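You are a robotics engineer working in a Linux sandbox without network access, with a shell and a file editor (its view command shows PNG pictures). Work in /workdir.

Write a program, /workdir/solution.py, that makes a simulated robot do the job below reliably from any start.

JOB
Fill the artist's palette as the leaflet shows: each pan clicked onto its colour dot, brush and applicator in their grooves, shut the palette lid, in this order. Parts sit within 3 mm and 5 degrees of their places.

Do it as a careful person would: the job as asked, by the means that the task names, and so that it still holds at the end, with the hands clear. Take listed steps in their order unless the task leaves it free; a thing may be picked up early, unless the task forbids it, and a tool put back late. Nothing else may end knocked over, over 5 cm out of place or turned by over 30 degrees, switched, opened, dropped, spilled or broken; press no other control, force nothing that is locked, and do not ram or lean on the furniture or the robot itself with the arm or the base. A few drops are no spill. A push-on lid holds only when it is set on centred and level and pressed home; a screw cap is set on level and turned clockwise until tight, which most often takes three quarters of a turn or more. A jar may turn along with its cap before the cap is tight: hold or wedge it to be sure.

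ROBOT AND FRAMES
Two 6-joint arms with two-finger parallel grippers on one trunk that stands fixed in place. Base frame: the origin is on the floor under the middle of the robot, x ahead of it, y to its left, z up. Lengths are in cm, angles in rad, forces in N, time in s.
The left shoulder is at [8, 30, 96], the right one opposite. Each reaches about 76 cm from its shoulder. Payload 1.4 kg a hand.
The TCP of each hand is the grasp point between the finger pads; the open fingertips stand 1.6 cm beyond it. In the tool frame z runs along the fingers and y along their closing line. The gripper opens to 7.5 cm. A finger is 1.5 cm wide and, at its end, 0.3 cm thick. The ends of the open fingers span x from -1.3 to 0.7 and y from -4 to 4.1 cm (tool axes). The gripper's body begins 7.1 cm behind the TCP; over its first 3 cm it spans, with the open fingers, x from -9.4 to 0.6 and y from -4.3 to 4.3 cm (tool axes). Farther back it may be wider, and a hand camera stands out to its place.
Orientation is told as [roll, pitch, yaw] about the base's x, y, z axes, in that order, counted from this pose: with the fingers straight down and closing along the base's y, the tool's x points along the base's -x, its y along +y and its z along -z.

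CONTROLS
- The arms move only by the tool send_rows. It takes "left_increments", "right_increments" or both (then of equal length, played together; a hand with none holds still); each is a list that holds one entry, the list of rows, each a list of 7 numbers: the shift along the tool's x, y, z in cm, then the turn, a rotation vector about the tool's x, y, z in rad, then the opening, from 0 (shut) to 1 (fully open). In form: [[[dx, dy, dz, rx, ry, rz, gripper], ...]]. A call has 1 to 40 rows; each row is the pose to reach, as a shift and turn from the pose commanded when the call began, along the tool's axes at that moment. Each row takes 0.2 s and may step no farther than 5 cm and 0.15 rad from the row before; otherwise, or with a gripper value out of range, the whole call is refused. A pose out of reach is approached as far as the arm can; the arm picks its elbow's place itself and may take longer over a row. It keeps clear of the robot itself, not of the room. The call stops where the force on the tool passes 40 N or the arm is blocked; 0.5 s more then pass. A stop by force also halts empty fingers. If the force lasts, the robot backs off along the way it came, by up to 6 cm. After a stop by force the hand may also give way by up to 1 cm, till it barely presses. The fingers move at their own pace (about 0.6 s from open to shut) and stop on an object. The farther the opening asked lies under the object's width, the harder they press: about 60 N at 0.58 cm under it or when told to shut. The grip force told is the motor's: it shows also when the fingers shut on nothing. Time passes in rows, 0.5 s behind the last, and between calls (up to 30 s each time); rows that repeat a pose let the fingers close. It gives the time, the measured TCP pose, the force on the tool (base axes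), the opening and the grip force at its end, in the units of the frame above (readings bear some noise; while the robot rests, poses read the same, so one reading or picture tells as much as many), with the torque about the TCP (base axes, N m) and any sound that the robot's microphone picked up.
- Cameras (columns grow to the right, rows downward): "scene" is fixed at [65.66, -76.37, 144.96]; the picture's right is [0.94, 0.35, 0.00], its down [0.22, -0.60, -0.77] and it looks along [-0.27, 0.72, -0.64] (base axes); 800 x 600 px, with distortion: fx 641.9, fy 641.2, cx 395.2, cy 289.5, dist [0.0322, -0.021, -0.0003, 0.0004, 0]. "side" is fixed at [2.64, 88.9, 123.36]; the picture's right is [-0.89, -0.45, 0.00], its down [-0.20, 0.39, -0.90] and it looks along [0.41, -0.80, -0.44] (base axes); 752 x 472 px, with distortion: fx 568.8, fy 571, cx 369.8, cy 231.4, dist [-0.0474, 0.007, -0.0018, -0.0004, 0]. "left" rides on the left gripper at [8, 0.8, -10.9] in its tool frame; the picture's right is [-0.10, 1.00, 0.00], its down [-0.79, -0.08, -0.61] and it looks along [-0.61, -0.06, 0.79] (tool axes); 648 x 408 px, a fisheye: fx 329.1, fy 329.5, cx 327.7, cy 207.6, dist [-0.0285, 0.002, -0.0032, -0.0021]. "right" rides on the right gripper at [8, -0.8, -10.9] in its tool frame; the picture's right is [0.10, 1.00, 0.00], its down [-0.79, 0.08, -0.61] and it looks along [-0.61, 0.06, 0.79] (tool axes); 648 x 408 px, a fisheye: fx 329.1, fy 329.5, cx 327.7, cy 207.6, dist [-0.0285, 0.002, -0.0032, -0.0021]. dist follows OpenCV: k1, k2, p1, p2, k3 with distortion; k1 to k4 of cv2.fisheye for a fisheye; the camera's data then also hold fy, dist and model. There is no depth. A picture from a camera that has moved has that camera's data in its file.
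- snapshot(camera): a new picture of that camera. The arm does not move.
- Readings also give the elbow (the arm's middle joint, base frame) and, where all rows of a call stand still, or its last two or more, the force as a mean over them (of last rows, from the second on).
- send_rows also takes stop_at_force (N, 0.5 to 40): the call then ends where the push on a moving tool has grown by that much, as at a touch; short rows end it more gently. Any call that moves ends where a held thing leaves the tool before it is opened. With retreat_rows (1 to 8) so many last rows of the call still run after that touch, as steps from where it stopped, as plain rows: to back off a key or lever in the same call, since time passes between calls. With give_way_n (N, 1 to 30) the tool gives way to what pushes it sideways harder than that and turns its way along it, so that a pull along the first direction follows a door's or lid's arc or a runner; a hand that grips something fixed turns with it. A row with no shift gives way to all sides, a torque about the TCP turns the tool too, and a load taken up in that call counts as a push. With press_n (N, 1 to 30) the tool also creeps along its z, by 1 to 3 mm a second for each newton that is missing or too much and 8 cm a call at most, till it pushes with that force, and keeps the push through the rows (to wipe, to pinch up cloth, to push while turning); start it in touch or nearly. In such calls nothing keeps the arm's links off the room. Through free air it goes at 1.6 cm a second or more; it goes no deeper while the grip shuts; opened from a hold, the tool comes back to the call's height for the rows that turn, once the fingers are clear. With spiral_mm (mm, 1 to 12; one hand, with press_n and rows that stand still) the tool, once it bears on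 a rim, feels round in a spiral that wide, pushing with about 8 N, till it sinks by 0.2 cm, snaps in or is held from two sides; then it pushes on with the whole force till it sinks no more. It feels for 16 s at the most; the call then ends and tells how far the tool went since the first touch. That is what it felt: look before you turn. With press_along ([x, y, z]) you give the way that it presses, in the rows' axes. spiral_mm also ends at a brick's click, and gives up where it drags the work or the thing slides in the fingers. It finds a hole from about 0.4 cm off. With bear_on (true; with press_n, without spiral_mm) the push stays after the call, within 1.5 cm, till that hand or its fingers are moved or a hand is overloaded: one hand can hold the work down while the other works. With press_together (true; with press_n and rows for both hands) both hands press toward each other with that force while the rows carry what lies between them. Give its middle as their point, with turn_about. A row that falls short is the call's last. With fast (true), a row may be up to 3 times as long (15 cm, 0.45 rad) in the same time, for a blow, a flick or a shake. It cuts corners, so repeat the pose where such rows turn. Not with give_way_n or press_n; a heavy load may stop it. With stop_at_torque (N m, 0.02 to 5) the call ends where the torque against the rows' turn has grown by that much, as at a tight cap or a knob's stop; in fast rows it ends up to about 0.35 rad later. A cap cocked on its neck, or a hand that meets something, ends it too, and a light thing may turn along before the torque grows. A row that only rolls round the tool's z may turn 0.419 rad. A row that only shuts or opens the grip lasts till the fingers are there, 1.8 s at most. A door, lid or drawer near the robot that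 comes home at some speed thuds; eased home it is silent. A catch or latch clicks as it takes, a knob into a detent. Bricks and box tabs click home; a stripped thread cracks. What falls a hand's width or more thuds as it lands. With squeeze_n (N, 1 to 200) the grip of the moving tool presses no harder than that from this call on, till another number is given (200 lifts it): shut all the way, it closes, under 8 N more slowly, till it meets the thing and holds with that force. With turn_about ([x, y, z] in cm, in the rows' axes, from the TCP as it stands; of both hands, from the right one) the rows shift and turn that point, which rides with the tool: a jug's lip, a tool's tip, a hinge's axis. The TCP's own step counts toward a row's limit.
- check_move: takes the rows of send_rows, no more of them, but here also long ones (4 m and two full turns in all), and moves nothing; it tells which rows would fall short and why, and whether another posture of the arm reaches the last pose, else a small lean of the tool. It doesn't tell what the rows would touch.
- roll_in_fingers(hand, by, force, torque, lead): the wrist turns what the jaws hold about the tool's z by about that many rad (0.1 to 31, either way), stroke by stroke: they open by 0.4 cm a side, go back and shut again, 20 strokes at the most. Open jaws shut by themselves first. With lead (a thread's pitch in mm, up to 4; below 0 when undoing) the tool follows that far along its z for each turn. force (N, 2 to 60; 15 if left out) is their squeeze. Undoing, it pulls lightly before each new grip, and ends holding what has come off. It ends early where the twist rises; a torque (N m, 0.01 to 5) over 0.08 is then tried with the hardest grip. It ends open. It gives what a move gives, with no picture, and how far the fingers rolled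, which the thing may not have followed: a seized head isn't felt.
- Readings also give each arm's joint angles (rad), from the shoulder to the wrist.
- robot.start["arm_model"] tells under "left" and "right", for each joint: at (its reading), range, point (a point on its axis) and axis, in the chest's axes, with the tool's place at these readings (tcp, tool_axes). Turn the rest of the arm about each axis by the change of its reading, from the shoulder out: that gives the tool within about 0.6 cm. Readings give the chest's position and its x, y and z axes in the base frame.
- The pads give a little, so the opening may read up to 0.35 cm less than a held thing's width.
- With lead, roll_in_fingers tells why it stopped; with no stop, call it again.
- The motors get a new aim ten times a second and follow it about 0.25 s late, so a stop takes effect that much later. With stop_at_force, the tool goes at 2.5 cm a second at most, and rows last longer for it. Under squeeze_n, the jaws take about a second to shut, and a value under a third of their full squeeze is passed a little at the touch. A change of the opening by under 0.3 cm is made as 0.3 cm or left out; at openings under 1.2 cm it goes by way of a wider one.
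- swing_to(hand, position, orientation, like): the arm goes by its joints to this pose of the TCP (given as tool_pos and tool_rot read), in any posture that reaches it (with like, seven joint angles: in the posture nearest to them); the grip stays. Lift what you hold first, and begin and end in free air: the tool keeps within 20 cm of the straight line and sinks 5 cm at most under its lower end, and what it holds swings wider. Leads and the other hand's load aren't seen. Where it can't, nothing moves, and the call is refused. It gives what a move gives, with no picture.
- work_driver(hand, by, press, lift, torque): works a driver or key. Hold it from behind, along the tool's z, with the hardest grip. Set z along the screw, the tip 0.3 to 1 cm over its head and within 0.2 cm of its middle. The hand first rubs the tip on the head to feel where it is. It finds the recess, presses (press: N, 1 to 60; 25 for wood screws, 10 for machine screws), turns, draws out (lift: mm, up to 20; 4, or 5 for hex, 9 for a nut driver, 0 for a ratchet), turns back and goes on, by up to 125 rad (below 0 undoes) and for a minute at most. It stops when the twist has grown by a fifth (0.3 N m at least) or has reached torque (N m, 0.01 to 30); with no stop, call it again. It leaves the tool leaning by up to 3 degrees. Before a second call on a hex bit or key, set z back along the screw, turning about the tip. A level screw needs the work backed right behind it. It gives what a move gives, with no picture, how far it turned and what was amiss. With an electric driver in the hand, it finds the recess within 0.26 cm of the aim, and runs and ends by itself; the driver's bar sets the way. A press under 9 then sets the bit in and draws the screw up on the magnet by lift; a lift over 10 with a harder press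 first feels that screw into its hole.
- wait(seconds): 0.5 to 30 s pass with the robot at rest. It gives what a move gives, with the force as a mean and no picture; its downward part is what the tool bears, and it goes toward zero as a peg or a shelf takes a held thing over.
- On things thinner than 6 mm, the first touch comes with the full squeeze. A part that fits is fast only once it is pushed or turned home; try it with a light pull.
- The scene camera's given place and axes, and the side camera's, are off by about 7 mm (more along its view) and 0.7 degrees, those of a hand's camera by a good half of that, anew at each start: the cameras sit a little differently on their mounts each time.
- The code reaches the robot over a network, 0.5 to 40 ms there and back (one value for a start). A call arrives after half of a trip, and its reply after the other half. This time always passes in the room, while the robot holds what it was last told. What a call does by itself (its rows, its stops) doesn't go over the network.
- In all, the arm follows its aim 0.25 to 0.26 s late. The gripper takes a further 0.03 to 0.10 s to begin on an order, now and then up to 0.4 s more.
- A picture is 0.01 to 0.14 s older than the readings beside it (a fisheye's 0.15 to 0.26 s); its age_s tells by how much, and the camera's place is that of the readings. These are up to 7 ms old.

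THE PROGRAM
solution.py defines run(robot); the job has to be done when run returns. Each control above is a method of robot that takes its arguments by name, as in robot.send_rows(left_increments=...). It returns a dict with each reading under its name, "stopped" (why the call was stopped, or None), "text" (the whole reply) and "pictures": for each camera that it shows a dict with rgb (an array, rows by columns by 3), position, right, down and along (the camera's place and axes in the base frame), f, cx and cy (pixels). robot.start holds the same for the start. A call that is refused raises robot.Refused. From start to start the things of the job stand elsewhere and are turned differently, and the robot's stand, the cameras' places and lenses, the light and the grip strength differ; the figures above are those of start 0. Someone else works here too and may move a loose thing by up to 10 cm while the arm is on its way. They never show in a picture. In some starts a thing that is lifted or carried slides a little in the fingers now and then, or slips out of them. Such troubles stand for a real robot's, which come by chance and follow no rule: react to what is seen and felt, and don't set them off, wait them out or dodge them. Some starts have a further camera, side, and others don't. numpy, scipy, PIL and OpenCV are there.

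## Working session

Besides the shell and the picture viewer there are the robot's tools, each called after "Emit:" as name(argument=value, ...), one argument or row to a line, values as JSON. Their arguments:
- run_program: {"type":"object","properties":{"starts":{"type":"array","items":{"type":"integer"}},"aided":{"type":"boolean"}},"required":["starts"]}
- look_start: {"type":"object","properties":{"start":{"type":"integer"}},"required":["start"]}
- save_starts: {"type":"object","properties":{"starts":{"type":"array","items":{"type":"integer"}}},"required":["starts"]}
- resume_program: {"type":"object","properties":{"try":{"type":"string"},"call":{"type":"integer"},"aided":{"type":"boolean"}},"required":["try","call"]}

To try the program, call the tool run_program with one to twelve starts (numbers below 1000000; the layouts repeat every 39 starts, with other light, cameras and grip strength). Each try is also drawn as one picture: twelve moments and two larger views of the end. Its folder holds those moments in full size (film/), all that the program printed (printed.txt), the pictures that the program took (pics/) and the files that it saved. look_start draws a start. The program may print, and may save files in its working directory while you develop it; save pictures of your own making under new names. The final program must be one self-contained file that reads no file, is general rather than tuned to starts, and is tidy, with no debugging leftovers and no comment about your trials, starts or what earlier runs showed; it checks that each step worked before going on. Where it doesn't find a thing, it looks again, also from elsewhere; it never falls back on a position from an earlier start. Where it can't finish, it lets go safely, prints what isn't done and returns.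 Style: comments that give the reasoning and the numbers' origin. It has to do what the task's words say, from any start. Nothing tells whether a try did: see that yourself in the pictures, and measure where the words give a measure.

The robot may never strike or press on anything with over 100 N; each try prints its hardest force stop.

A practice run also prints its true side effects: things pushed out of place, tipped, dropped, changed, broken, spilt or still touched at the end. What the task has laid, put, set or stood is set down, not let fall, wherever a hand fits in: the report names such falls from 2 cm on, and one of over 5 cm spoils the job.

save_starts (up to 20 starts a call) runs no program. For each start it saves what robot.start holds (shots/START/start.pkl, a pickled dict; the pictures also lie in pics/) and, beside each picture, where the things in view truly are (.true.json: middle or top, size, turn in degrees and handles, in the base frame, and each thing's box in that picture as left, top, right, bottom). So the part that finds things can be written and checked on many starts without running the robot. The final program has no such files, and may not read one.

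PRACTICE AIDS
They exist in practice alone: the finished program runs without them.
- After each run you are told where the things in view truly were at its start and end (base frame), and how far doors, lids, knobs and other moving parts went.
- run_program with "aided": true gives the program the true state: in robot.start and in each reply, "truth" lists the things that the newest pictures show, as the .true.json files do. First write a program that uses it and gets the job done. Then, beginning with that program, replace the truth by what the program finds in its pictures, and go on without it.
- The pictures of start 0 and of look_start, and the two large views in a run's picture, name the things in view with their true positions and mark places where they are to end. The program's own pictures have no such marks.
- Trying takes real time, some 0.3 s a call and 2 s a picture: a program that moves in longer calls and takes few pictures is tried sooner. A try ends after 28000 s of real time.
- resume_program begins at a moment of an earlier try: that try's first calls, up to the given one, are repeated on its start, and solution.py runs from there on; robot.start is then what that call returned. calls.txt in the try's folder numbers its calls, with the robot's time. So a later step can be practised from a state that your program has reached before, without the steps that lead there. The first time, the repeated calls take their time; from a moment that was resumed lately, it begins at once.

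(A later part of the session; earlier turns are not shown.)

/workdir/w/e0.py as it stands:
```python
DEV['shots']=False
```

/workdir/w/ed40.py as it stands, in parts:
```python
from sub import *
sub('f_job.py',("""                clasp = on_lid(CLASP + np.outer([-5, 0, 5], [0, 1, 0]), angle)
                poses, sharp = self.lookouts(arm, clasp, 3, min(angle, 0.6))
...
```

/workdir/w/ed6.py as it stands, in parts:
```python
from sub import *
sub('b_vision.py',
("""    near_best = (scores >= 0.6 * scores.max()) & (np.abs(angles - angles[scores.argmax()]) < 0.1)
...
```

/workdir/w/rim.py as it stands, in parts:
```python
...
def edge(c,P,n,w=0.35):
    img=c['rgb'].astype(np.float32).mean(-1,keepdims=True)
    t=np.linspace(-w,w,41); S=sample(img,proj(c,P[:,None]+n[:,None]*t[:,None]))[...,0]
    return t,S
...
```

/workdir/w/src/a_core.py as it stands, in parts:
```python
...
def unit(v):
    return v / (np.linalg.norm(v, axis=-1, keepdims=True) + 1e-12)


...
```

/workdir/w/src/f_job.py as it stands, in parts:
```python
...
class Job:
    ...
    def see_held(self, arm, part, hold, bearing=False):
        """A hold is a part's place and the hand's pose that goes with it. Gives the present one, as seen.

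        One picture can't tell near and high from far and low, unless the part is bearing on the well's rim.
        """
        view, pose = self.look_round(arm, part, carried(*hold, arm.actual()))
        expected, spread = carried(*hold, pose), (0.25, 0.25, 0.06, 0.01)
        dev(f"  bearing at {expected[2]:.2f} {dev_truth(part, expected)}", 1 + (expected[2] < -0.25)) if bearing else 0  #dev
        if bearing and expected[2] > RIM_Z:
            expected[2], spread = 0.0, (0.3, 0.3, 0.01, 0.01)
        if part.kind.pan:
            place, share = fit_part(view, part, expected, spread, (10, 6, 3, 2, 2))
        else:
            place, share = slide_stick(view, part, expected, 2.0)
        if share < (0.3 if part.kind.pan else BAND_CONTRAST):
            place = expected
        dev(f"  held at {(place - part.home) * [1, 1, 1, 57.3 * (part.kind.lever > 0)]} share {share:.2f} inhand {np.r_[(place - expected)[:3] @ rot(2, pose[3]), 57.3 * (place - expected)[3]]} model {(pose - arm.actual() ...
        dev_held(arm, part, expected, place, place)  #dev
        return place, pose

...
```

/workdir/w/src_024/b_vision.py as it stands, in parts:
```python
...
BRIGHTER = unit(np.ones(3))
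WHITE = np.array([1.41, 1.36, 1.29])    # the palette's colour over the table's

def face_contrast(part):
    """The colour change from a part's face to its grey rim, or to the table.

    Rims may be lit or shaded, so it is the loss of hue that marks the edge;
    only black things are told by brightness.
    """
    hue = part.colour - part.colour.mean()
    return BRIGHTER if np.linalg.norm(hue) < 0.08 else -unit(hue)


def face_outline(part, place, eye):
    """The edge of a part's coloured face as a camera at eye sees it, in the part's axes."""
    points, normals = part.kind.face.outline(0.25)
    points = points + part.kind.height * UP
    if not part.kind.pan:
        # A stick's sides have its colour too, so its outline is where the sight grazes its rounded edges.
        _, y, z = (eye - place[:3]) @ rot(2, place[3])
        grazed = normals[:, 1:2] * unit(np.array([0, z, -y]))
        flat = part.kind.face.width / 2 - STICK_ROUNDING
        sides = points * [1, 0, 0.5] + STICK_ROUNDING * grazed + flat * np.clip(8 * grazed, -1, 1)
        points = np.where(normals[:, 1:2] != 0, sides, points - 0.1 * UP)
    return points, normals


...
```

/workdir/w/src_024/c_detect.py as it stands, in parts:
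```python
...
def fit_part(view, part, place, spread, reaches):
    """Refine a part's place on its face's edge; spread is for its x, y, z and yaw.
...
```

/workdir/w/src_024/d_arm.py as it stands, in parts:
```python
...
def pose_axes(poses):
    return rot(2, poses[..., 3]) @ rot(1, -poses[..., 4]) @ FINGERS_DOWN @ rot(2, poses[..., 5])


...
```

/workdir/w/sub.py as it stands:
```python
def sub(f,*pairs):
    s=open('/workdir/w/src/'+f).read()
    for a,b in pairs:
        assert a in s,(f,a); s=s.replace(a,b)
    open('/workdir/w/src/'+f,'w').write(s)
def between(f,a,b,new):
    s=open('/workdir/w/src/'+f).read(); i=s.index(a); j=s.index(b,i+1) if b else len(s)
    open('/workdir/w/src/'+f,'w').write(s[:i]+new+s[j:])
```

```bash
cd /workdir/w; python - <<'E'
from sub import *
between('b_vision.py','def face_contrast','def face_outline','''def face_contrast(part):
    """The colour change from a part's face to its metal rim, or to the table.

    Rims may be lit or shaded, so it is mainly the loss of hue that marks the edge.
    The darker a face, the more its brightness counts too; a black one has nothing else.
    """
    hue = part.colour - unit(WHITE) * (part.colour @ unit(WHITE))
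    darkness = max(0, 1 - part.colour.mean())
    return BRIGHTER if np.linalg.norm(hue) < 0.08 else unit(0.3 * darkness * BRIGHTER - unit(hue))


''')
sub('f_job.py',("""            place, share = fit_part(view, part, expected, spread, (10, 6, 3, 2, 2))
""","""            place, share = fit_part(view, part, expected, spread, (10, 6, 3, 2, 2))
            closing = pose_axes(pose)[:, 1]     # along this line the pads centre it better than a picture can
            place[:3] -= closing * ((place - expected)[:3] @ closing)
"""))
E
cd ..; python w/build.py dev w/e0.py
```

```text
2192 lines
```

Emit:
run_program(
  starts=[182,187,188,189,190,191,192,193,194],
  aided=true,
)

```text
start 182: the program ran to its end; ended at 1867 s after 798 calls; force stops 0; side effects: none; picture: runs/029_start182/film.png
truly, at the start (base frame, cm): palette brush middle [44.3, 50.3, 74.6], turned -35.0 degrees; shadow applicator middle [59.7, 22.4, 74.5], turned 165.0 degrees; cream eye shadow pan middle [32.6, 13.8, 74.5], turned 127.0 degrees; beige eye shadow pan middle [50.5, -14.8, 74.5], turned -124.0 degrees; orange eye shadow pan middle [39.9, 29.3, 74.5], turned 63.0 degrees; brown eye shadow pan middle [49.2, -24.7, 74.5], turned -49.0 degrees; pink eye shadow pan middle [70.0, -35.5, 74.5], turned -75.0 degrees; red eye shadow pan middle [37.5, 36.3, 74.5], turned -97.0 degrees; purple eye shadow pan middle [74.2, -7.9, 74.5], turned 8.0 degrees; black eye shadow pan middle [49.1, 26.6, 74.5], turned 127.0 degrees; yellow eye shadow pan middle [72.5, 0.4, 74.5], turned -139.0 degrees; green eye shadow pan middle [53.5, 34.9, 74.5], turned 155.0 degrees; teal eye shadow pan middle [67.7, -18.1, 74.5], turned 102.0 degrees; blue eye shadow pan middle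 [53.5, 42.8, 74.5], turned 88.0 degrees; pink blusher pan middle [36.3, -5.8, 74.5], turned 122.0 degrees; orange blusher pan middle [57.8, -29.5, 74.5], turned -116.0 degrees
truly, at the end (base frame, cm): palette brush middle [44.3, 50.3, 74.6], turned -35.0 degrees; shadow applicator middle [59.7, 22.4, 74.5], turned 165.0 degrees; cream eye shadow pan middle [57.6, 14.9, 75.5], turned 22.0 degrees; beige eye shadow pan middle [57.6, 10.7, 75.5], turned 174.0 degrees; orange eye shadow pan middle [57.6, 6.5, 75.5], turned -87.0 degrees; brown eye shadow pan middle [57.6, 2.3, 75.5], turned -34.0 degrees; pink eye shadow pan middle [53.4, 14.9, 75.5], turned -81.0 degrees; red eye shadow pan middle [53.4, 10.7, 75.5], turned 128.0 degrees; purple eye shadow pan middle [53.4, 6.5, 75.5], turned 58.0 degrees; black eye shadow pan middle [53.4, 2.3, 75.5], turned 22.0 degrees; yellow eye shadow pan middle [77.0, -9.6, 74.5], turned -141.0 degrees; green eye shadow pan middle [49.2, 10.7, 75.5], turned 125.0 degrees; teal eye shadow pan middle [49.2, 6.5, 75.5], turned 87.0 degrees; blue eye shadow pan middle [49.2, 2.3, 75.5], turned 12.0 degrees; pink blusher pan middle [57.6, -3.6, 75.5], turned -90.0 degrees; orange blusher pan middle [53.4, -3.6, 75.5], turned 90.0 degrees
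yellow pan: it lies out of reach
yellow pan: it lies out of reach
yellow pan: it lies out of reach
yellow pan: it lies out of reach
yellow pan: it lies out of reach
yellow pan: it lies out of reach
yellow pan: it lies out of reach
yellow pan: it lies out of reach
yellow pan: it lies out of reach
yellow pan: it lies out of reach
yellow pan: it lies out of reach
yellow pan: it lies out of reach
stopped: the palette is not full
Not done: the yellow pan is not in its place; the brush is not in its place; the applicator is not in its place; the lid is not shut

start 187: the program ran to its end; ended at 1190 s after 568 calls; force stops 0; side effects: none; picture: runs/029_start187/film.png
truly, at the start (base frame, cm): palette brush middle [46.2, 36.6, 74.6], turned -66.0 degrees; shadow applicator middle [53.1, 35.9, 74.5], turned -104.0 degrees; cream eye shadow pan middle [51.8, 47.9, 74.5], turned -160.0 degrees; beige eye shadow pan middle [38.8, -16.5, 74.5], turned 91.0 degrees; orange eye shadow pan middle [27.9, 8.5, 74.5], turned -98.0 degrees; brown eye shadow pan middle [26.6, 2.5, 74.5], turned -16.0 degrees; pink eye shadow pan middle [49.6, -20.9, 74.5], turned 65.0 degrees; red eye shadow pan middle [37.7, 36.2, 74.5], turned -116.0 degrees; purple eye shadow pan middle [68.5, -15.5, 74.5], turned 22.0 degrees; black eye shadow pan middle [38.4, 28.6, 74.5], turned -37.0 degrees; yellow eye shadow pan middle [30.2, -14.4, 74.5], turned -158.0 degrees; green eye shadow pan middle [29.4, 40.6, 74.5], turned -99.0 degrees; teal eye shadow pan middle [57.7, -15.9, 74.5], turned -120.0 degrees; blue eye shadow pan middle [24.0, 34.6, 74.5], turned 132.0 degrees; pink blusher pan middle [23.9, -10.9, 74.5], turned -177.0 degrees; orange blusher pan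 middle [32.2, -20.8, 74.5], turned -172.0 degrees
truly, at the end (base frame, cm): palette brush middle [35.3, 14.6, 75.5], turned -90.0 degrees; shadow applicator middle [35.3, 2.4, 75.4], turned 90.0 degrees; cream eye shadow pan middle [47.6, 19.9, 75.5], turned -160.0 degrees; beige eye shadow pan middle [47.6, 15.7, 75.5], turned -56.0 degrees; orange eye shadow pan middle [47.6, 11.5, 75.5], turned -114.0 degrees; brown eye shadow pan middle [47.6, 7.3, 75.5], turned -16.0 degrees; pink eye shadow pan middle [43.4, 19.9, 75.5], turned 155.0 degrees; red eye shadow pan middle [43.4, 15.7, 75.5], turned -161.0 degrees; purple eye shadow pan middle [43.4, 11.5, 75.5], turned 127.0 degrees; black eye shadow pan middle [43.4, 7.3, 75.5], turned -66.0 degrees; yellow eye shadow pan middle [39.2, 19.9, 75.5], turned -25.0 degrees; green eye shadow pan middle [39.2, 15.7, 75.5], turned -157.0 degrees; teal eye shadow pan middle [39.2, 11.5, 75.5], turned -91.0 degrees; blue eye shadow pan middle [39.2, 7.3, 75.5], turned 44.0 degrees; pink blusher pan middle [47.6, 1.4, 75.5], turned 90.0 degrees; orange blusher pan middle [43.4, 1.4, 75.5], turned 89.0 degrees
The palette is filled and shut.

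start 188: the program ran to its end; ended at 1239 s after 607 calls; force stops 0; side effects: none; picture: runs/029_start188/film.png
truly, at the start (base frame, cm): palette brush middle [37.9, 23.0, 74.6], turned -105.0 degrees; shadow applicator middle [34.0, 36.8, 74.5], turned -159.0 degrees; cream eye shadow pan middle [43.5, 25.9, 74.5], turned -71.0 degrees; beige eye shadow pan middle [32.1, -38.2, 74.5], turned 100.0 degrees; orange eye shadow pan middle [52.5, 19.6, 74.5], turned 100.0 degrees; brown eye shadow pan middle [57.1, -14.0, 74.5], turned -10.0 degrees; pink eye shadow pan middle [37.1, -28.2, 74.5], turned -163.0 degrees; red eye shadow pan middle [46.5, 45.3, 74.5], turned -65.0 degrees; purple eye shadow pan middle [25.4, 3.2, 74.5], turned 75.0 degrees; black eye shadow pan middle [28.1, 31.3, 74.5], turned -1.0 degrees; yellow eye shadow pan middle [62.1, -28.9, 74.5], turned 14.0 degrees; green eye shadow pan middle [28.4, 45.4, 74.5], turned -4.0 degrees; teal eye shadow pan middle [41.0, -16.9, 74.5], turned -48.0 degrees; blue eye shadow pan middle [26.9, -3.6, 74.5], turned -154.0 degrees; pink blusher pan middle [25.8, -15.7, 74.5], turned -3.0 degrees; orange blusher pan middle [33.5, -22.6, 74.5], turned -171.0 degrees
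truly, at the end (base frame, cm): palette brush middle [35.2, 4.5, 75.5], turned -90.0 degrees; shadow applicator middle [35.3, -7.5, 75.4], turned 90.0 degrees; cream eye shadow pan middle [47.6, 9.9, 75.5], turned -115.0 degrees; beige eye shadow pan middle [47.6, 5.7, 75.5], turned -80.0 degrees; orange eye shadow pan middle [47.6, 1.5, 75.5], turned 130.0 degrees; brown eye shadow pan middle [47.6, -2.7, 75.5], turned -146.0 degrees; pink eye shadow pan middle [43.4, 9.9, 75.5], turned 120.0 degrees; red eye shadow pan middle [43.4, 5.7, 75.5], turned -95.0 degrees; purple eye shadow pan middle [43.4, 1.5, 75.5], turned 150.0 degrees; black eye shadow pan middle [43.4, -2.7, 75.5], turned 60.0 degrees; yellow eye shadow pan middle [39.2, 9.9, 75.5], turned 75.0 degrees; green eye shadow pan middle [39.2, 5.7, 75.5], turned -34.0 degrees; teal eye shadow pan middle [39.2, 1.5, 75.5], turned -61.0 degrees; blue eye shadow pan middle [39.2, -2.7, 75.5], turned -153.0 degrees; pink blusher pan middle [47.6, -8.6, 75.5], turned -90.0 degrees; orange blusher pan middle [43.4, -8.6, 75.5], turned 90.0 degrees
The palette is filled and shut.

start 189: the program ran to its end; ended at 1568 s after 708 calls; force stops 0; side effects: none; picture: runs/029_start189/film.png
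truly, at the start (base frame, cm): palette brush middle [47.9, 29.7, 74.6], turned -91.0 degrees; shadow applicator middle [31.4, 23.5, 74.5], turned 158.0 degrees; cream eye shadow pan middle [30.6, 10.5, 74.5], turned -111.0 degrees; beige eye shadow pan middle [64.7, -15.0, 74.5], turned 78.0 degrees; orange eye shadow pan middle [40.9, 25.5, 74.5], turned 67.0 degrees; brown eye shadow pan middle [39.0, -38.4, 74.5], turned -50.0 degrees; pink eye shadow pan middle [51.9, -31.1, 74.5], turned -45.0 degrees; red eye shadow pan middle [41.6, 32.7, 74.5], turned 85.0 degrees; purple eye shadow pan middle [53.0, -21.9, 74.5], turned 164.0 degrees; black eye shadow pan middle [30.9, 15.5, 74.5], turned -11.0 degrees; yellow eye shadow pan middle [28.7, -1.2, 74.5], turned -39.0 degrees; green eye shadow pan middle [28.5, 39.1, 74.5], turned 45.0 degrees; teal eye shadow pan middle [30.7, -13.4, 74.5], turned -78.0 degrees; blue eye shadow pan middle [42.3, 44.7, 74.5], turned -84.0 degrees; pink blusher pan middle [68.6, -28.6, 74.5], turned -64.0 degrees; orange blusher pan middle [47.5, -14.0, 74.5], turned 109.0 degrees
truly, at the end (base frame, cm): palette brush middle [40.2, 9.6, 75.5], turned -90.0 degrees; shadow applicator middle [40.2, -2.5, 75.4], turned -90.0 degrees; cream eye shadow pan middle [52.6, 14.9, 75.5], turned -5.0 degrees; beige eye shadow pan middle [52.6, 10.7, 75.5], turned -102.0 degrees; orange eye shadow pan middle [52.6, 6.5, 75.5], turned 156.0 degrees; brown eye shadow pan middle [52.6, 2.3, 75.5], turned -125.0 degrees; pink eye shadow pan middle [48.4, 14.9, 75.5], turned 61.0 degrees; red eye shadow pan middle [48.4, 10.7, 75.5], turned 99.0 degrees; purple eye shadow pan middle [48.4, 6.5, 75.5], turned -17.0 degrees; black eye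 shadow pan middle [48.4, 2.3, 75.5], turned 93.0 degrees; yellow eye shadow pan middle [44.2, 14.9, 75.5], turned -9.0 degrees; green eye shadow pan middle [44.2, 10.7, 75.5], turned -16.0 degrees; teal eye shadow pan middle [44.2, 6.5, 75.5], turned -122.0 degrees; blue eye shadow pan middle [44.2, 2.3, 75.5], turned -99.0 degrees; pink blusher pan middle [52.6, -3.6, 75.5], turned 90.0 degrees; orange blusher pan middle [48.4, -3.6, 75.5], turned -90.0 degrees
The palette is filled and shut.

start 190: the program ran to its end; ended at 1781 s after 803 calls; force stops 0; side effects: none; picture: runs/029_start190/film.png
truly, at the start (base frame, cm): palette brush middle [39.2, 41.3, 74.6], turned 172.0 degrees; shadow applicator middle [37.5, 32.2, 74.5], turned -13.0 degrees; cream eye shadow pan middle [38.5, 46.9, 74.5], turned -81.0 degrees; beige eye shadow pan middle [48.6, -20.4, 74.5], turned -83.0 degrees; orange eye shadow pan middle [23.3, 48.9, 74.5], turned -57.0 degrees; brown eye shadow pan middle [47.5, -35.9, 74.5], turned -161.0 degrees; pink eye shadow pan middle [66.5, -21.1, 74.5], turned 130.0 degrees; red eye shadow pan middle [49.2, 50.3, 74.5], turned -131.0 degrees; purple eye shadow pan middle [63.4, 4.3, 74.5], turned -109.0 degrees; black eye shadow pan middle [53.1, 29.3, 74.5], turned 166.0 degrees; yellow eye shadow pan middle [38.2, -11.7, 74.5], turned 49.0 degrees; green eye shadow pan middle [26.9, 31.5, 74.5], turned 88.0 degrees; teal eye shadow pan middle [41.9, -34.3, 74.5], turned -65.0 degrees; blue eye shadow pan middle [26.6, 0.4, 74.5], turned -144.0 degrees; pink blusher pan middle [31.1, -22.4, 74.5], turned 91.0 degrees; orange blusher pan middle [25.6, -22.4, 74.5], turned -103.0 degrees
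truly, at the end (base frame, cm): palette brush middle [35.3, 14.7, 75.5], turned -90.0 degrees; shadow applicator middle [35.1, 2.3, 75.4], turned 90.0 degrees; cream eye shadow pan middle [47.6, 19.9, 75.5], turned -172.0 degrees; beige eye shadow pan middle [47.6, 15.7, 75.5], turned -69.0 degrees; orange eye shadow pan middle [47.6, 11.5, 75.5], turned -178.0 degrees; brown eye shadow pan middle [47.6, 7.3, 75.5], turned 19.0 degrees; pink eye shadow pan middle [43.4, 19.9, 75.5], turned 112.0 degrees; red eye shadow pan middle [43.4, 15.7, 75.5], turned 138.0 degrees; purple eye shadow pan middle [43.4, 11.5, 75.5], turned -48.0 degrees; black eye shadow pan middle [43.4, 7.3, 75.5], turned 46.0 degrees; yellow eye shadow pan middle [39.2, 19.9, 75.5], turned -161.0 degrees; green eye shadow pan middle [39.2, 15.7, 75.5], turned 58.0 degrees; teal eye shadow pan middle [39.2, 11.5, 75.5], turned -125.0 degrees; blue eye shadow pan middle [39.2, 7.3, 75.5], turned -132.0 degrees; pink blusher pan middle [47.6, 1.4, 75.5], turned -90.0 degrees; orange blusher pan middle [43.4, 1.4, 75.5], turned 90.0 degrees
red pan: the left arm did not get there: stopped in row 13 (left hand): the held thing left the tool; the commanded pose is now the measured one
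The palette is filled and shut.

start 191: the program ran to its end; ended at 1596 s after 735 calls; force stops 0; side effects: none; picture: runs/029_start191/film.png
truly, at the start (base frame, cm): palette brush middle [43.2, 25.7, 74.6], turned 96.0 degrees; shadow applicator middle [51.1, 32.5, 74.5], turned -84.0 degrees; cream eye shadow pan middle [23.8, 32.5, 74.5], turned 69.0 degrees; beige eye shadow pan middle [24.5, -23.1, 74.5], turned 169.0 degrees; orange eye shadow pan middle [27.0, 1.1, 74.5], turned 64.0 degrees; brown eye shadow pan middle [27.1, -14.4, 74.5], turned -45.0 degrees; pink eye shadow pan middle [25.0, 11.4, 74.5], turned -23.0 degrees; red eye shadow pan middle [38.3, 22.9, 74.5], turned -68.0 degrees; purple eye shadow pan middle [47.6, -18.7, 74.5], turned 38.0 degrees; black eye shadow pan middle [31.1, 36.6, 74.5], turned 110.0 degrees; yellow eye shadow pan middle [59.2, -21.4, 74.5], turned 29.0 degrees; green eye shadow pan middle [23.4, 23.6, 74.5], turned 127.0 degrees; teal eye shadow pan middle [48.0, -42.7, 74.5], turned 178.0 degrees; blue eye shadow pan middle [25.4, -7.1, 74.5], turned 14.0 degrees; pink blusher pan middle [49.5, -25.9, 74.5], turned 88.0 degrees; orange blusher pan middle [26.8, -28.8, 74.5], turned 116.0 degrees
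truly, at the end (base frame, cm): palette brush middle [35.2, 4.6, 75.5], turned -90.0 degrees; shadow applicator middle [35.3, -7.7, 75.4], turned 90.0 degrees; cream eye shadow pan middle [47.6, 9.8, 75.5], turned -36.0 degrees; beige eye shadow pan middle [47.6, 5.6, 75.5], turned 80.0 degrees; orange eye shadow pan middle [47.6, 1.4, 75.5], turned -10.0 degrees; brown eye shadow pan middle [47.6, -2.8, 75.5], turned 14.0 degrees; pink eye shadow pan middle [43.4, 9.8, 75.5], turned -8.0 degrees; red eye shadow pan middle [43.4, 5.6, 75.5], turned -84.0 degrees; purple eye shadow pan middle [43.4, 1.4, 75.5], turned -6.0 degrees; black eye shadow pan middle [43.4, -2.8, 75.5], turned -41.0 degrees; yellow eye shadow pan middle [39.2, 9.8, 75.5], turned 75.0 degrees; green eye shadow pan middle [39.2, 5.6, 75.5], turned 113.0 degrees; teal eye shadow pan middle [39.2, 1.4, 75.5], turned -122.0 degrees; blue eye shadow pan middle [39.2, -2.8, 75.5], turned -1.0 degrees; pink blusher pan middle [47.6, -8.7, 75.5], turned -90.0 degrees; orange blusher pan middle [43.4, -8.7, 75.5], turned -90.0 degrees
The palette is filled and shut.

start 192: the program ran to its end; ended at 1707 s after 761 calls; force stops 0; side effects: none; picture: runs/029_start192/film.png
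truly, at the start (base frame, cm): palette brush middle [57.3, 46.6, 74.6], turned -175.0 degrees; shadow applicator middle [46.9, 17.9, 74.5], turned -178.0 degrees; cream eye shadow pan middle [36.5, 8.9, 74.5], turned -159.0 degrees; beige eye shadow pan middle [70.3, -23.1, 74.5], turned -13.0 degrees; orange eye shadow pan middle [39.7, 30.0, 74.5], turned 7.0 degrees; brown eye shadow pan middle [32.7, -20.3, 74.5], turned 116.0 degrees; pink eye shadow pan middle [44.8, -43.7, 74.5], turned -106.0 degrees; red eye shadow pan middle [60.7, 24.9, 74.5], turned -108.0 degrees; purple eye shadow pan middle [66.3, -11.6, 74.5], turned -113.0 degrees; black eye shadow pan middle [50.4, 23.6, 74.5], turned 17.0 degrees; yellow eye shadow pan middle [51.3, -24.2, 74.5], turned -63.0 degrees; green eye shadow pan middle [37.0, 18.7, 74.5], turned 20.0 degrees; teal eye shadow pan middle [36.4, -13.7, 74.5], turned -82.0 degrees; blue eye shadow pan middle [35.9, 1.9, 74.5], turned 1.0 degrees; pink blusher pan middle [44.3, -25.2, 74.5], turned 84.0 degrees; orange blusher pan middle [54.3, -30.4, 74.5], turned 30.0 degrees
truly, at the end (base frame, cm): palette brush middle [45.2, 4.6, 75.5], turned -90.0 degrees; shadow applicator middle [45.2, -7.5, 75.4], turned 90.0 degrees; cream eye shadow pan middle [57.6, 9.9, 75.5], turned 97.0 degrees; beige eye shadow pan middle [57.6, 5.7, 75.5], turned -89.0 degrees; orange eye shadow pan middle [57.6, 1.5, 75.5], turned -142.0 degrees; brown eye shadow pan middle [57.6, -2.7, 75.5], turned -109.0 degrees; pink eye shadow pan middle [53.4, 9.9, 75.5], turned -150.0 degrees; red eye shadow pan middle [53.4, 5.7, 75.5], turned 101.0 degrees; purple eye shadow pan middle [53.4, 1.5, 75.5], turned 9.0 degrees; black eye shadow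 pan middle [53.4, -2.7, 75.5], turned -164.0 degrees; yellow eye shadow pan middle [49.2, 9.9, 75.5], turned -49.0 degrees; green eye shadow pan middle [49.2, 5.7, 75.5], turned -70.0 degrees; teal eye shadow pan middle [49.2, 1.5, 75.5], turned 38.0 degrees; blue eye shadow pan middle [49.2, -2.7, 75.5], turned 106.0 degrees; pink blusher pan middle [57.6, -8.6, 75.5], turned -90.0 degrees; orange blusher pan middle [53.4, -8.6, 75.5], turned -91.0 degrees
The palette is filled and shut.

start 193: the program ran to its end; ended at 1481 s after 683 calls; force stops 0; side effects: none; picture: runs/029_start193/film.png
truly, at the start (base frame, cm): palette brush middle [47.3, 31.1, 74.6], turned -27.0 degrees; shadow applicator middle [30.7, 8.6, 74.5], turned -140.0 degrees; cream eye shadow pan middle [42.6, 39.4, 74.5], turned -81.0 degrees; beige eye shadow pan middle [30.1, -30.8, 74.5], turned 68.0 degrees; orange eye shadow pan middle [28.9, -12.5, 74.5], turned 75.0 degrees; brown eye shadow pan middle [34.5, -25.8, 74.5], turned -57.0 degrees; pink eye shadow pan middle [35.3, -19.6, 74.5], turned -106.0 degrees; red eye shadow pan middle [27.9, 22.8, 74.5], turned -108.0 degrees; purple eye shadow pan middle [61.0, -14.1, 74.5], turned -68.0 degrees; black eye shadow pan middle [34.5, 43.3, 74.5], turned 28.0 degrees; yellow eye shadow pan middle [29.6, -0.3, 74.5], turned -155.0 degrees; green eye shadow pan middle [37.5, 33.1, 74.5], turned 83.0 degrees; teal eye shadow pan middle [49.6, -22.6, 74.5], turned -34.0 degrees; blue eye shadow pan middle [36.2, 21.6, 74.5], turned 111.0 degrees; pink blusher pan middle [53.9, -38.2, 74.5], turned 161.0 degrees; orange blusher pan middle [43.5, -25.1, 74.5], turned -70.0 degrees
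truly, at the end (base frame, cm): palette brush middle [40.2, 4.6, 75.5], turned -90.0 degrees; shadow applicator middle [40.1, -7.5, 75.4], turned 90.0 degrees; cream eye shadow pan middle [52.6, 9.9, 75.5], turned 142.0 degrees; beige eye shadow pan middle [52.6, 5.7, 75.5], turned 168.0 degrees; orange eye shadow pan middle [52.6, 1.5, 75.5], turned 149.0 degrees; brown eye shadow pan middle [52.6, -2.7, 75.5], turned 94.0 degrees; pink eye shadow pan middle [48.4, 9.9, 75.5], turned 44.0 degrees; red eye shadow pan middle [48.4, 5.7, 75.5], turned -28.0 degrees; purple eye shadow pan middle [48.4, 1.5, 75.5], turned -40.0 degrees; black eye shadow pan middle [48.4, -2.7, 75.5], turned 88.0 degrees; yellow eye shadow pan middle [44.2, 9.9, 75.5], turned -139.0 degrees; green eye shadow pan middle [44.2, 5.7, 75.5], turned 53.0 degrees; teal eye shadow pan middle [44.2, 1.5, 75.5], turned 40.0 degrees; blue eye shadow pan middle [44.2, -2.7, 75.5], turned -11.0 degrees; pink blusher pan middle [52.6, -8.6, 75.5], turned -90.0 degrees; orange blusher pan middle [48.4, -8.6, 75.5], turned 90.0 degrees
The palette is filled and shut.

start 194: the program ran to its end; ended at 1568 s after 736 calls; force stops 0; side effects: none; picture: runs/029_start194/film.png
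truly, at the start (base frame, cm): palette brush middle [49.7, 24.0, 74.6], turned 160.0 degrees; shadow applicator middle [50.4, 41.5, 74.5], turned 103.0 degrees; cream eye shadow pan middle [45.5, 50.8, 74.5], turned 75.0 degrees; beige eye shadow pan middle [24.2, -30.8, 74.5], turned -30.0 degrees; orange eye shadow pan middle [34.6, 42.2, 74.5], turned 149.0 degrees; brown eye shadow pan middle [37.5, -36.2, 74.5], turned 179.0 degrees; pink eye shadow pan middle [59.6, -17.7, 74.5], turned -130.0 degrees; red eye shadow pan middle [23.3, -4.9, 74.5], turned -39.0 degrees; purple eye shadow pan middle [41.4, -20.3, 74.5], turned -147.0 degrees; black eye shadow pan middle [43.7, 30.3, 74.5], turned 14.0 degrees; yellow eye shadow pan middle [25.9, 7.0, 74.5], turned 121.0 degrees; green eye shadow pan middle [29.2, 39.3, 74.5], turned 123.0 degrees; teal eye shadow pan middle [62.9, -28.2, 74.5], turned -168.0 degrees; blue eye shadow pan middle [34.5, 22.6, 74.5], turned 135.0 degrees; pink blusher pan middle [48.3, -27.4, 74.5], turned -123.0 degrees; orange blusher pan middle [44.2, -36.6, 74.5], turned 97.0 degrees
truly, at the end (base frame, cm): palette brush middle [35.2, 9.6, 75.5], turned -90.0 degrees; shadow applicator middle [35.1, -2.6, 75.4], turned -91.0 degrees; cream eye shadow pan middle [47.6, 14.9, 75.5], turned 15.0 degrees; beige eye shadow pan middle [47.6, 10.7, 75.5], turned -49.0 degrees; orange eye shadow pan middle [47.5, 6.5, 75.5], turned 59.0 degrees; brown eye shadow pan middle [47.5, 2.3, 75.5], turned 119.0 degrees; pink eye shadow pan middle [43.4, 14.9, 75.5], turned -22.0 degrees; red eye shadow pan middle [43.4, 10.7, 75.5], turned -10.0 degrees; purple eye shadow pan middle [43.3, 6.5, 75.5], turned 119.0 degrees; black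 eye shadow pan middle [43.3, 2.3, 75.5], turned -32.0 degrees; yellow eye shadow pan middle [39.2, 14.9, 75.5], turned 137.0 degrees; green eye shadow pan middle [39.2, 10.7, 75.5], turned 77.0 degrees; teal eye shadow pan middle [39.1, 6.5, 75.5], turned -93.0 degrees; blue eye shadow pan middle [39.1, 2.3, 75.5], turned 104.0 degrees; pink blusher pan middle [47.5, -3.6, 75.5], turned -90.0 degrees; orange blusher pan middle [43.3, -3.6, 75.5], turned -90.0 degrees
pink blusher: the right arm did not get there: stopped in row 13 (right hand): the held thing left the tool; the commanded pose is now the measured one
orange blusher: the right arm did not get there: stopped in row 13 (right hand): the arm was blocked (hand on something outside); the commanded pose is now the measured one
The palette is filled and shut.
```

```bash
cd /workdir; wc -l w/src/*.py; cat w/build.py; ls runs | tail -5; cat w/lg.sh
```

```text
   256 w/src/a_core.py
   333 w/src/b_vision.py
   224 w/src/c_detect.py
   234 w/src/d_arm.py
   421 w/src/e_plan.py
   645 w/src/f_job.py
     9 w/src/z_run.py
  2122 total
"""build.py dev [extra.py] | final"""
import sys,glob,re
src=''.join(open(f).read().rstrip('\n')+'\n\n\n' for f in sorted(glob.glob('/workdir/w/src/[a-z]_*.py'))).rstrip('\n')+'\n'
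if sys.argv[1]=='dev':
    src+='\n\n'+open('/workdir/w/devlib.py').read()+''.join('\n'+open(f).read() for f in sys.argv[2:])+'\n_run = run\ndef run(robot):\n    try: _run(DevRobot(robot))\n    except Exception: dev(traceback.format_exc()); print(traceback.format_exc())\n    finally: dev_save(DEVJOB[0])\n'
else:
    src=''.join(l for l in src.splitlines(True) if not l.rstrip().endswith('#dev'))
    assert 'dev' not in re.sub(r'deviation','',src)
compile(src,'solution.py','exec'); open('/workdir/solution.py','w').write(src); print(len(src.splitlines()),'lines')
029_start190
029_start191
029_start192
029_start193
029_start194
#!/bin/bash
# short view of a run's log
for f in runs/$1*/dev.txt; do echo "== $f"; grep -v '^~\|^  cal\|^model\|^   resid\|^parts off\|^search\|^palette score\|^origin\|^leaflet' $f | awk '/^[a-z ]*: (left|right) \[/{h=$0;next} {if(h){print h;h=""} print}' | sed 's/the commanded pose.*//' | cut -c1-${2:-170} | head -${3:-40}; done
```

```bash
cd /workdir; cat w/src/a_core.py
```

```text
"""Fill the artist's palette as its leaflet shows, then shut the lid.

The wells leave 0.6 mm of room round a pan, while the fingertips lie up to 2 cm
from where the joints say. So each arm is first calibrated against the palette
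with its own camera, and every part is then steered over its well in pictures
that show both. A pan snaps audibly only in its own well: that is the check.

Lengths are in cm, angles in rad. Places are in the palette's frame: the origin
is the middle of the pink well on the top face, x points from the grooves to the
hinge, y to the left, z up. Sizes of the things and of the hand were measured in
the cameras' pictures unless another source is named.
"""
from contextlib import contextmanager, suppress
from copy import copy
from dataclasses import dataclass
from itertools import product

import cv2
import numpy as np
from scipy.optimize import least_squares, linear_sum_assignment
from scipy.spatial.transform import Rotation

UP = np.array([0.0, 0.0, 1.0])
RANDOM = np.random.default_rng(0)       # for the poses that planning tries out


class Setback(Exception):
    """A step did not work; the message says what was seen or felt."""


# ------------------------------------------------------------------ the things

TABLE_Z = -1.4
TABLE = (-24.0, 36.0, -65.0, 42.5)      # x from, x to, y from, y to
PLATE = (-10.55, 7.05, -22.3, 2.73)     # the palette's white top face
FIXTURE = (-11.8, 7.5, -23.8, 4.2)      # the dark nest that holds the palette
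WELL_DEPTH = 0.5
ON_PALETTE_Z = -0.3                     # a stray part lies on the face, in a well, or askew between
DOT_RADIUS, DOT_Z = 0.62, -0.455
HINGE = np.array([7.3, np.mean(PLATE[2:]), 0.1])                # its middle
LID_LENGTH, LID_WIDTH, LID_THICKNESS = 17.85, PLATE[3] - PLATE[2], 1.1
CLASP = np.array([-18.35, 0, 1.0])      # the gold tab's middle, from the hinge, with the lid shut
LID_OPEN = np.radians(130)              # where the open lid rests on its stop
LID_WIDE = np.radians(108)              # from here on it is out of the way at the wells
LID_STAYS = np.radians([100, 85, 73])   # the hinge's friction holds it from 55 to 120 degrees
LID_START = LID_STAYS[1]                # a stroke down from here and back leaves it standing
LID_LOW = np.radians(14)                # borne by a finger, it lets the other hand pass over
LEAFLET_LEAN = np.radians(30)


@dataclass(frozen=True)
class Shape:
    """A footprint: a rectangle, or a disc. Its x runs along the length."""
    length: float
    width: float
    round: bool = False
    shift: float = 0.0                  # of its middle along x

    def distance(self, xy):
        """Signed distance of points, given in the shape's axes, from its edge."""
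        x, y = xy[..., 0] - self.shift, xy[..., 1]
        if self.round:
            return np.hypot(x, y) - self.width / 2
        dx, dy = np.abs(x) - self.length / 2, np.abs(y) - self.width / 2
        outside = np.hypot(np.maximum(dx, 0), np.maximum(dy, 0))
        return outside + np.minimum(np.maximum(dx, dy), 0)

    def outline(self, spacing=0.3, grow=0.0):
        """Points along the edge and their outward normals, both with z = 0."""
        a, b = self.length / 2 + grow, self.width / 2 + grow
        if self.round:
            t = np.linspace(0, 2 * np.pi, max(8, int(2 * np.pi * b / spacing)), endpoint=False)
            normals = np.stack([np.cos(t), np.sin(t), 0 * t], 1)
            return normals * b, normals
        points, normals = [], []
        for (nx, ny), out, half in (((1, 0), a, b), ((-1, 0), a, b), ((0, 1), b, a), ((0, -1), b, a)):
            count = max(3, int(2 * half / spacing))
            for t in np.linspace(-half, half, count + 2)[1:-1]:
                points.append((self.shift + nx * out - ny * t, ny * out + nx * t, 0))
                normals.append((nx, ny, 0))
        return np.array(points, float), np.array(normals, float)


@dataclass(frozen=True)
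class Kind:
    body: Shape
    height: float
    face: Shape                         # the evenly coloured area that is tracked
    well: Shape
    gloss: float                        # by how much (log) the lamps may brighten the face
    band: tuple = ()                    # a stick's most vivid stretch: from, to, and its colour change

    @property
    def pan(self):
        """Pans have a metal rim, a colour dot and a snap; the two sticks just lie in their grooves."""
        return not self.band

    @property
    def lever(self):
        """How far an error in yaw moves its ends, per rad."""
        return 0.0 if self.body.round else self.body.length / 2


EYE_SHADOW = Kind(Shape(2.6, 2.6, True), 1.1, Shape(2.39, 2.39, True), Shape(2.72, 2.72, True), 0.04)
BLUSHER = Kind(Shape(4.8, 2.7), 1.1, Shape(4.54, 2.44), Shape(4.92, 2.82), 0.04)
BRUSH = Kind(Shape(13.0, 1.2), 1.2, Shape(8.6, 1.2, shift=-2.2), Shape(13.3, 1.36), 0.6,
             band=(2.08, 4.38, (0.5, 0.5, -1)))                   # the gold ferrule
APPLICATOR = Kind(Shape(7.0, 1.1), 0.95, Shape(4.0, 0.9), Shape(7.3, 1.26), 0.2,
                  band=(-2.0, 2.0, (1, -1, 0)))                 # the pink handle

# The leaflet's order, each with its well's middle and its colour as red, green
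# and blue over those of the grey table, which cancels light and colour cast.
LEAFLET = [
    ("cream pan", EYE_SHADOW, (4.2, 0.0), (1.35, 1.23, 1.06)),
    ("beige pan", EYE_SHADOW, (4.2, -4.2), (1.18, 0.93, 0.71)),
    ("orange pan", EYE_SHADOW, (4.2, -8.4), (1.16, 0.64, 0.35)),
    ("brown pan", EYE_SHADOW, (4.2, -12.6), (0.61, 0.43, 0.35)),
    ("pink pan", EYE_SHADOW, (0.0, 0.0), (1.31, 0.87, 0.97)),
    ("red pan", EYE_SHADOW, (0.0, -4.2), (0.97, 0.35, 0.37)),
    ("purple pan", EYE_SHADOW, (0.0, -8.4), (0.65, 0.44, 0.72)),
    ("black pan", EYE_SHADOW, (0.0, -12.6), (0.33, 0.32, 0.31)),
    ("yellow pan", EYE_SHADOW, (-4.2, 0.0), (1.31, 1.09, 0.42)),
    ("green pan", EYE_SHADOW, (-4.2, -4.2), (0.52, 0.72, 0.40)),
    ("teal pan", EYE_SHADOW, (-4.2, -8.4), (0.34, 0.78, 0.76)),
    ("blue pan", EYE_SHADOW, (-4.2, -12.6), (0.38, 0.48, 0.84)),
    ("pink blusher", BLUSHER, (4.2, -18.5), (1.39, 0.91, 0.97)),
    ("orange blusher", BLUSHER, (0.0, -18.5), (1.28, 0.78, 0.55)),
    ("brown blusher", BLUSHER, (-4.2, -18.5), (0.92, 0.59, 0.43)),
    ("brush", BRUSH, (-8.19, -5.3), (0.32, 0.30, 0.30)),
    ("applicator", APPLICATOR, (-8.19, -17.5), (1.02, 0.52, 0.68)),
]
STICK_ROUNDING = 0.3
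HOME_YAW = -np.pi / 2                   # long parts lie along y, the brush's head to the right


class Part:
    """One thing of the job. A place is x, y, the z of its underside, and yaw."""

    def __init__(self, name, kind, well, colour):
        self.name, self.kind, self.colour = name, kind, np.array(colour)
        self.home = np.array([*well, -WELL_DEPTH, HOME_YAW])
        self.place = None               # where it was last seen
        self.vouched = False            # a view from elsewhere has found it where the hand's own did not
        self.done = False


# -------------------------------------------------------------------- geometry

def rot(axis, angle):
    """Rotation matrices about x (0), y (1) or z (2), for any array of angles."""
    angle = np.asarray(angle, float)
    i, j = (axis + 1) % 3, (axis + 2) % 3
    m = np.zeros(angle.shape + (3, 3))
    m[..., axis, axis] = 1
    m[..., i, i] = m[..., j, j] = np.cos(angle)
    m[..., j, i], m[..., i, j] = np.sin(angle), -np.sin(angle)
    return m


def turn_matrix(vector):
    return Rotation.from_rotvec(vector).as_matrix()


def turn_vector(matrix):
    return Rotation.from_matrix(matrix).as_rotvec()


def unit(v):
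    return v / (np.linalg.norm(v, axis=-1, keepdims=True) + 1e-12)


def wrap(angle, period=2 * np.pi):
    return (angle + period / 2) % period - period / 2


def put(points, place, height=0.0):
    """Points given in a part's axes, when the part lies at this place."""
    return points @ rot(2, place[3]).T + place[:3] + height * UP


def carried(thing, before, after):
    """A place or a pose after the shift and the turn about z that take before to after."""
    turn = after[3] - before[3]
    return np.r_[after[:3] + rot(2, turn) @ (thing[:3] - before[:3]), thing[3] + turn, thing[4:]]


def distance_to(shape, place, points):
    """Signed distance, seen from above, of points from a footprint at a place."""
    return shape.distance((points[..., :2] - place[:2]) @ rot(2, place[3])[:2, :2])


def within(area, points, grow=0.0):
    x, y = points[..., 0], points[..., 1]
    return (x > area[0] - grow) & (x < area[1] + grow) & (y > area[2] - grow) & (y < area[3] + grow)


# The links, from robot.start["arm_model"]: a base joint about z, three joints
# that pitch in one plane, then a joint across the hand and the roll about it.
BASES = {"left": np.array([6.0, 30.0, 96.0]), "right": np.array([6.0, -30.0, 96.0])}
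SHOULDER, UPPER_ARM, FOREARM, FOREARM_BEND, WRIST_LINK = 2.0, 26.4, 25.22, 0.24, 7.4
WRIST = np.array([-4.4, 0.0, -16.63])   # where the last two axes cross, in tool axes
# The elbow is straight at FOREARM_BEND. Under ELBOW_BENT the hand settles up to
# 1 cm high or low, so that last 0.6 cm of reach is used only where nothing else will do.
ELBOW_BENT = 0.57
JOINT_LOW = np.array([-2.5, -1.5, 0.34, -1.536, -1.536, -2.059])
JOINT_HIGH = np.array([2.5, 2.05, 3.05, 1.536, 1.536, 2.059])
FINGERS_DOWN = np.diag([-1.0, 1.0, -1.0])


def link_pitches(q):
    """Angles from the vertical of the upper arm, the forearm and the wrist link."""
    return q[..., 1], q[..., 1] + q[..., 2] - FOREARM_BEND, q[..., 1] + q[..., 2] + q[..., 3]


def forward(q):
    """The TCP's place from the arm's base, and the tool's axes, for joint angles."""
    a, b, c = link_pitches(q)
    out = SHOULDER + UPPER_ARM * np.sin(a) + FOREARM * np.sin(b) + WRIST_LINK * np.sin(c)
    up = UPPER_ARM * np.cos(a) + FOREARM * np.cos(b) + WRIST_LINK * np.cos(c)
    axes = rot(2, q[..., 0]) @ rot(1, c) @ rot(0, q[..., 4]) @ rot(2, q[..., 5])
    wrist = np.stack([out * np.cos(q[..., 0]), out * np.sin(q[..., 0]), up], -1)
    return wrist - axes @ WRIST, axes


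def inverse(tcp, axes):
    """Joint angles, elbow up. Beyond reach the elbow comes out under its limit."""
    wrist = tcp + axes @ WRIST
    heading = np.arctan2(wrist[..., 1], wrist[..., 0])
    m = rot(2, -heading) @ axes
    pitch = np.arctan2(m[..., 0, 2], m[..., 2, 2]) % (2 * np.pi)
    across = -np.arcsin(np.clip(m[..., 1, 2], -1, 1))
    roll = np.arctan2(m[..., 1, 0], m[..., 1, 1])
    out = np.hypot(wrist[..., 0], wrist[..., 1]) - SHOULDER - WRIST_LINK * np.sin(pitch)
    up = wrist[..., 2] - WRIST_LINK * np.cos(pitch)
    cosine = (out ** 2 + up ** 2 - UPPER_ARM ** 2 - FOREARM ** 2) / (2 * UPPER_ARM * FOREARM)
    bend = np.arccos(np.clip(cosine, -1, 1))
    shoulder = np.arctan2(out, up) - np.arctan2(FOREARM * np.sin(bend), UPPER_ARM + FOREARM * np.cos(bend))
    elbow = bend + FOREARM_BEND
    return np.stack([heading, shoulder, elbow, pitch - shoulder - elbow, across, roll], -1)


# A finger's cross sections from the tip back: z, x of its slanted edge, thickness.
# Its straight edge, on the camera's side, lies at x = 0.65 and ends in a corner at x = 0.5.
TIP_CORNER = 0.5
FINGER = np.array([(1.6, -0.5, 0.3), (-1.2, -3.6, 1.0), (-2.9, -5.5, 1.8), (-5.0, -9.6, 2.7), (-6.5, -9.6, 2.9)])
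RAIL = np.array([(x, y, z) for x in (-9.4, 0.6) for y in (-4.8, 4.8) for z in (-6.5, -9.0)])


def finger_pieces(opening):
    """Corners of convex pieces that make up the two fingers, in tool axes."""
    rings = [[(0.65, 0, z), (0.65, thick, z), (x, 0.3, z), (x, 0, z)] for z, x, thick in FINGER]
    rings[0][:2] = [(TIP_CORNER, 0, 1.6), (TIP_CORNER, 0.3, 1.6)]
    pieces = np.array([a + b for a, b in zip(rings, rings[1:])]) + [0, opening / 2, 0]
    return np.concatenate([pieces, pieces * [1, -1, 1]])
```

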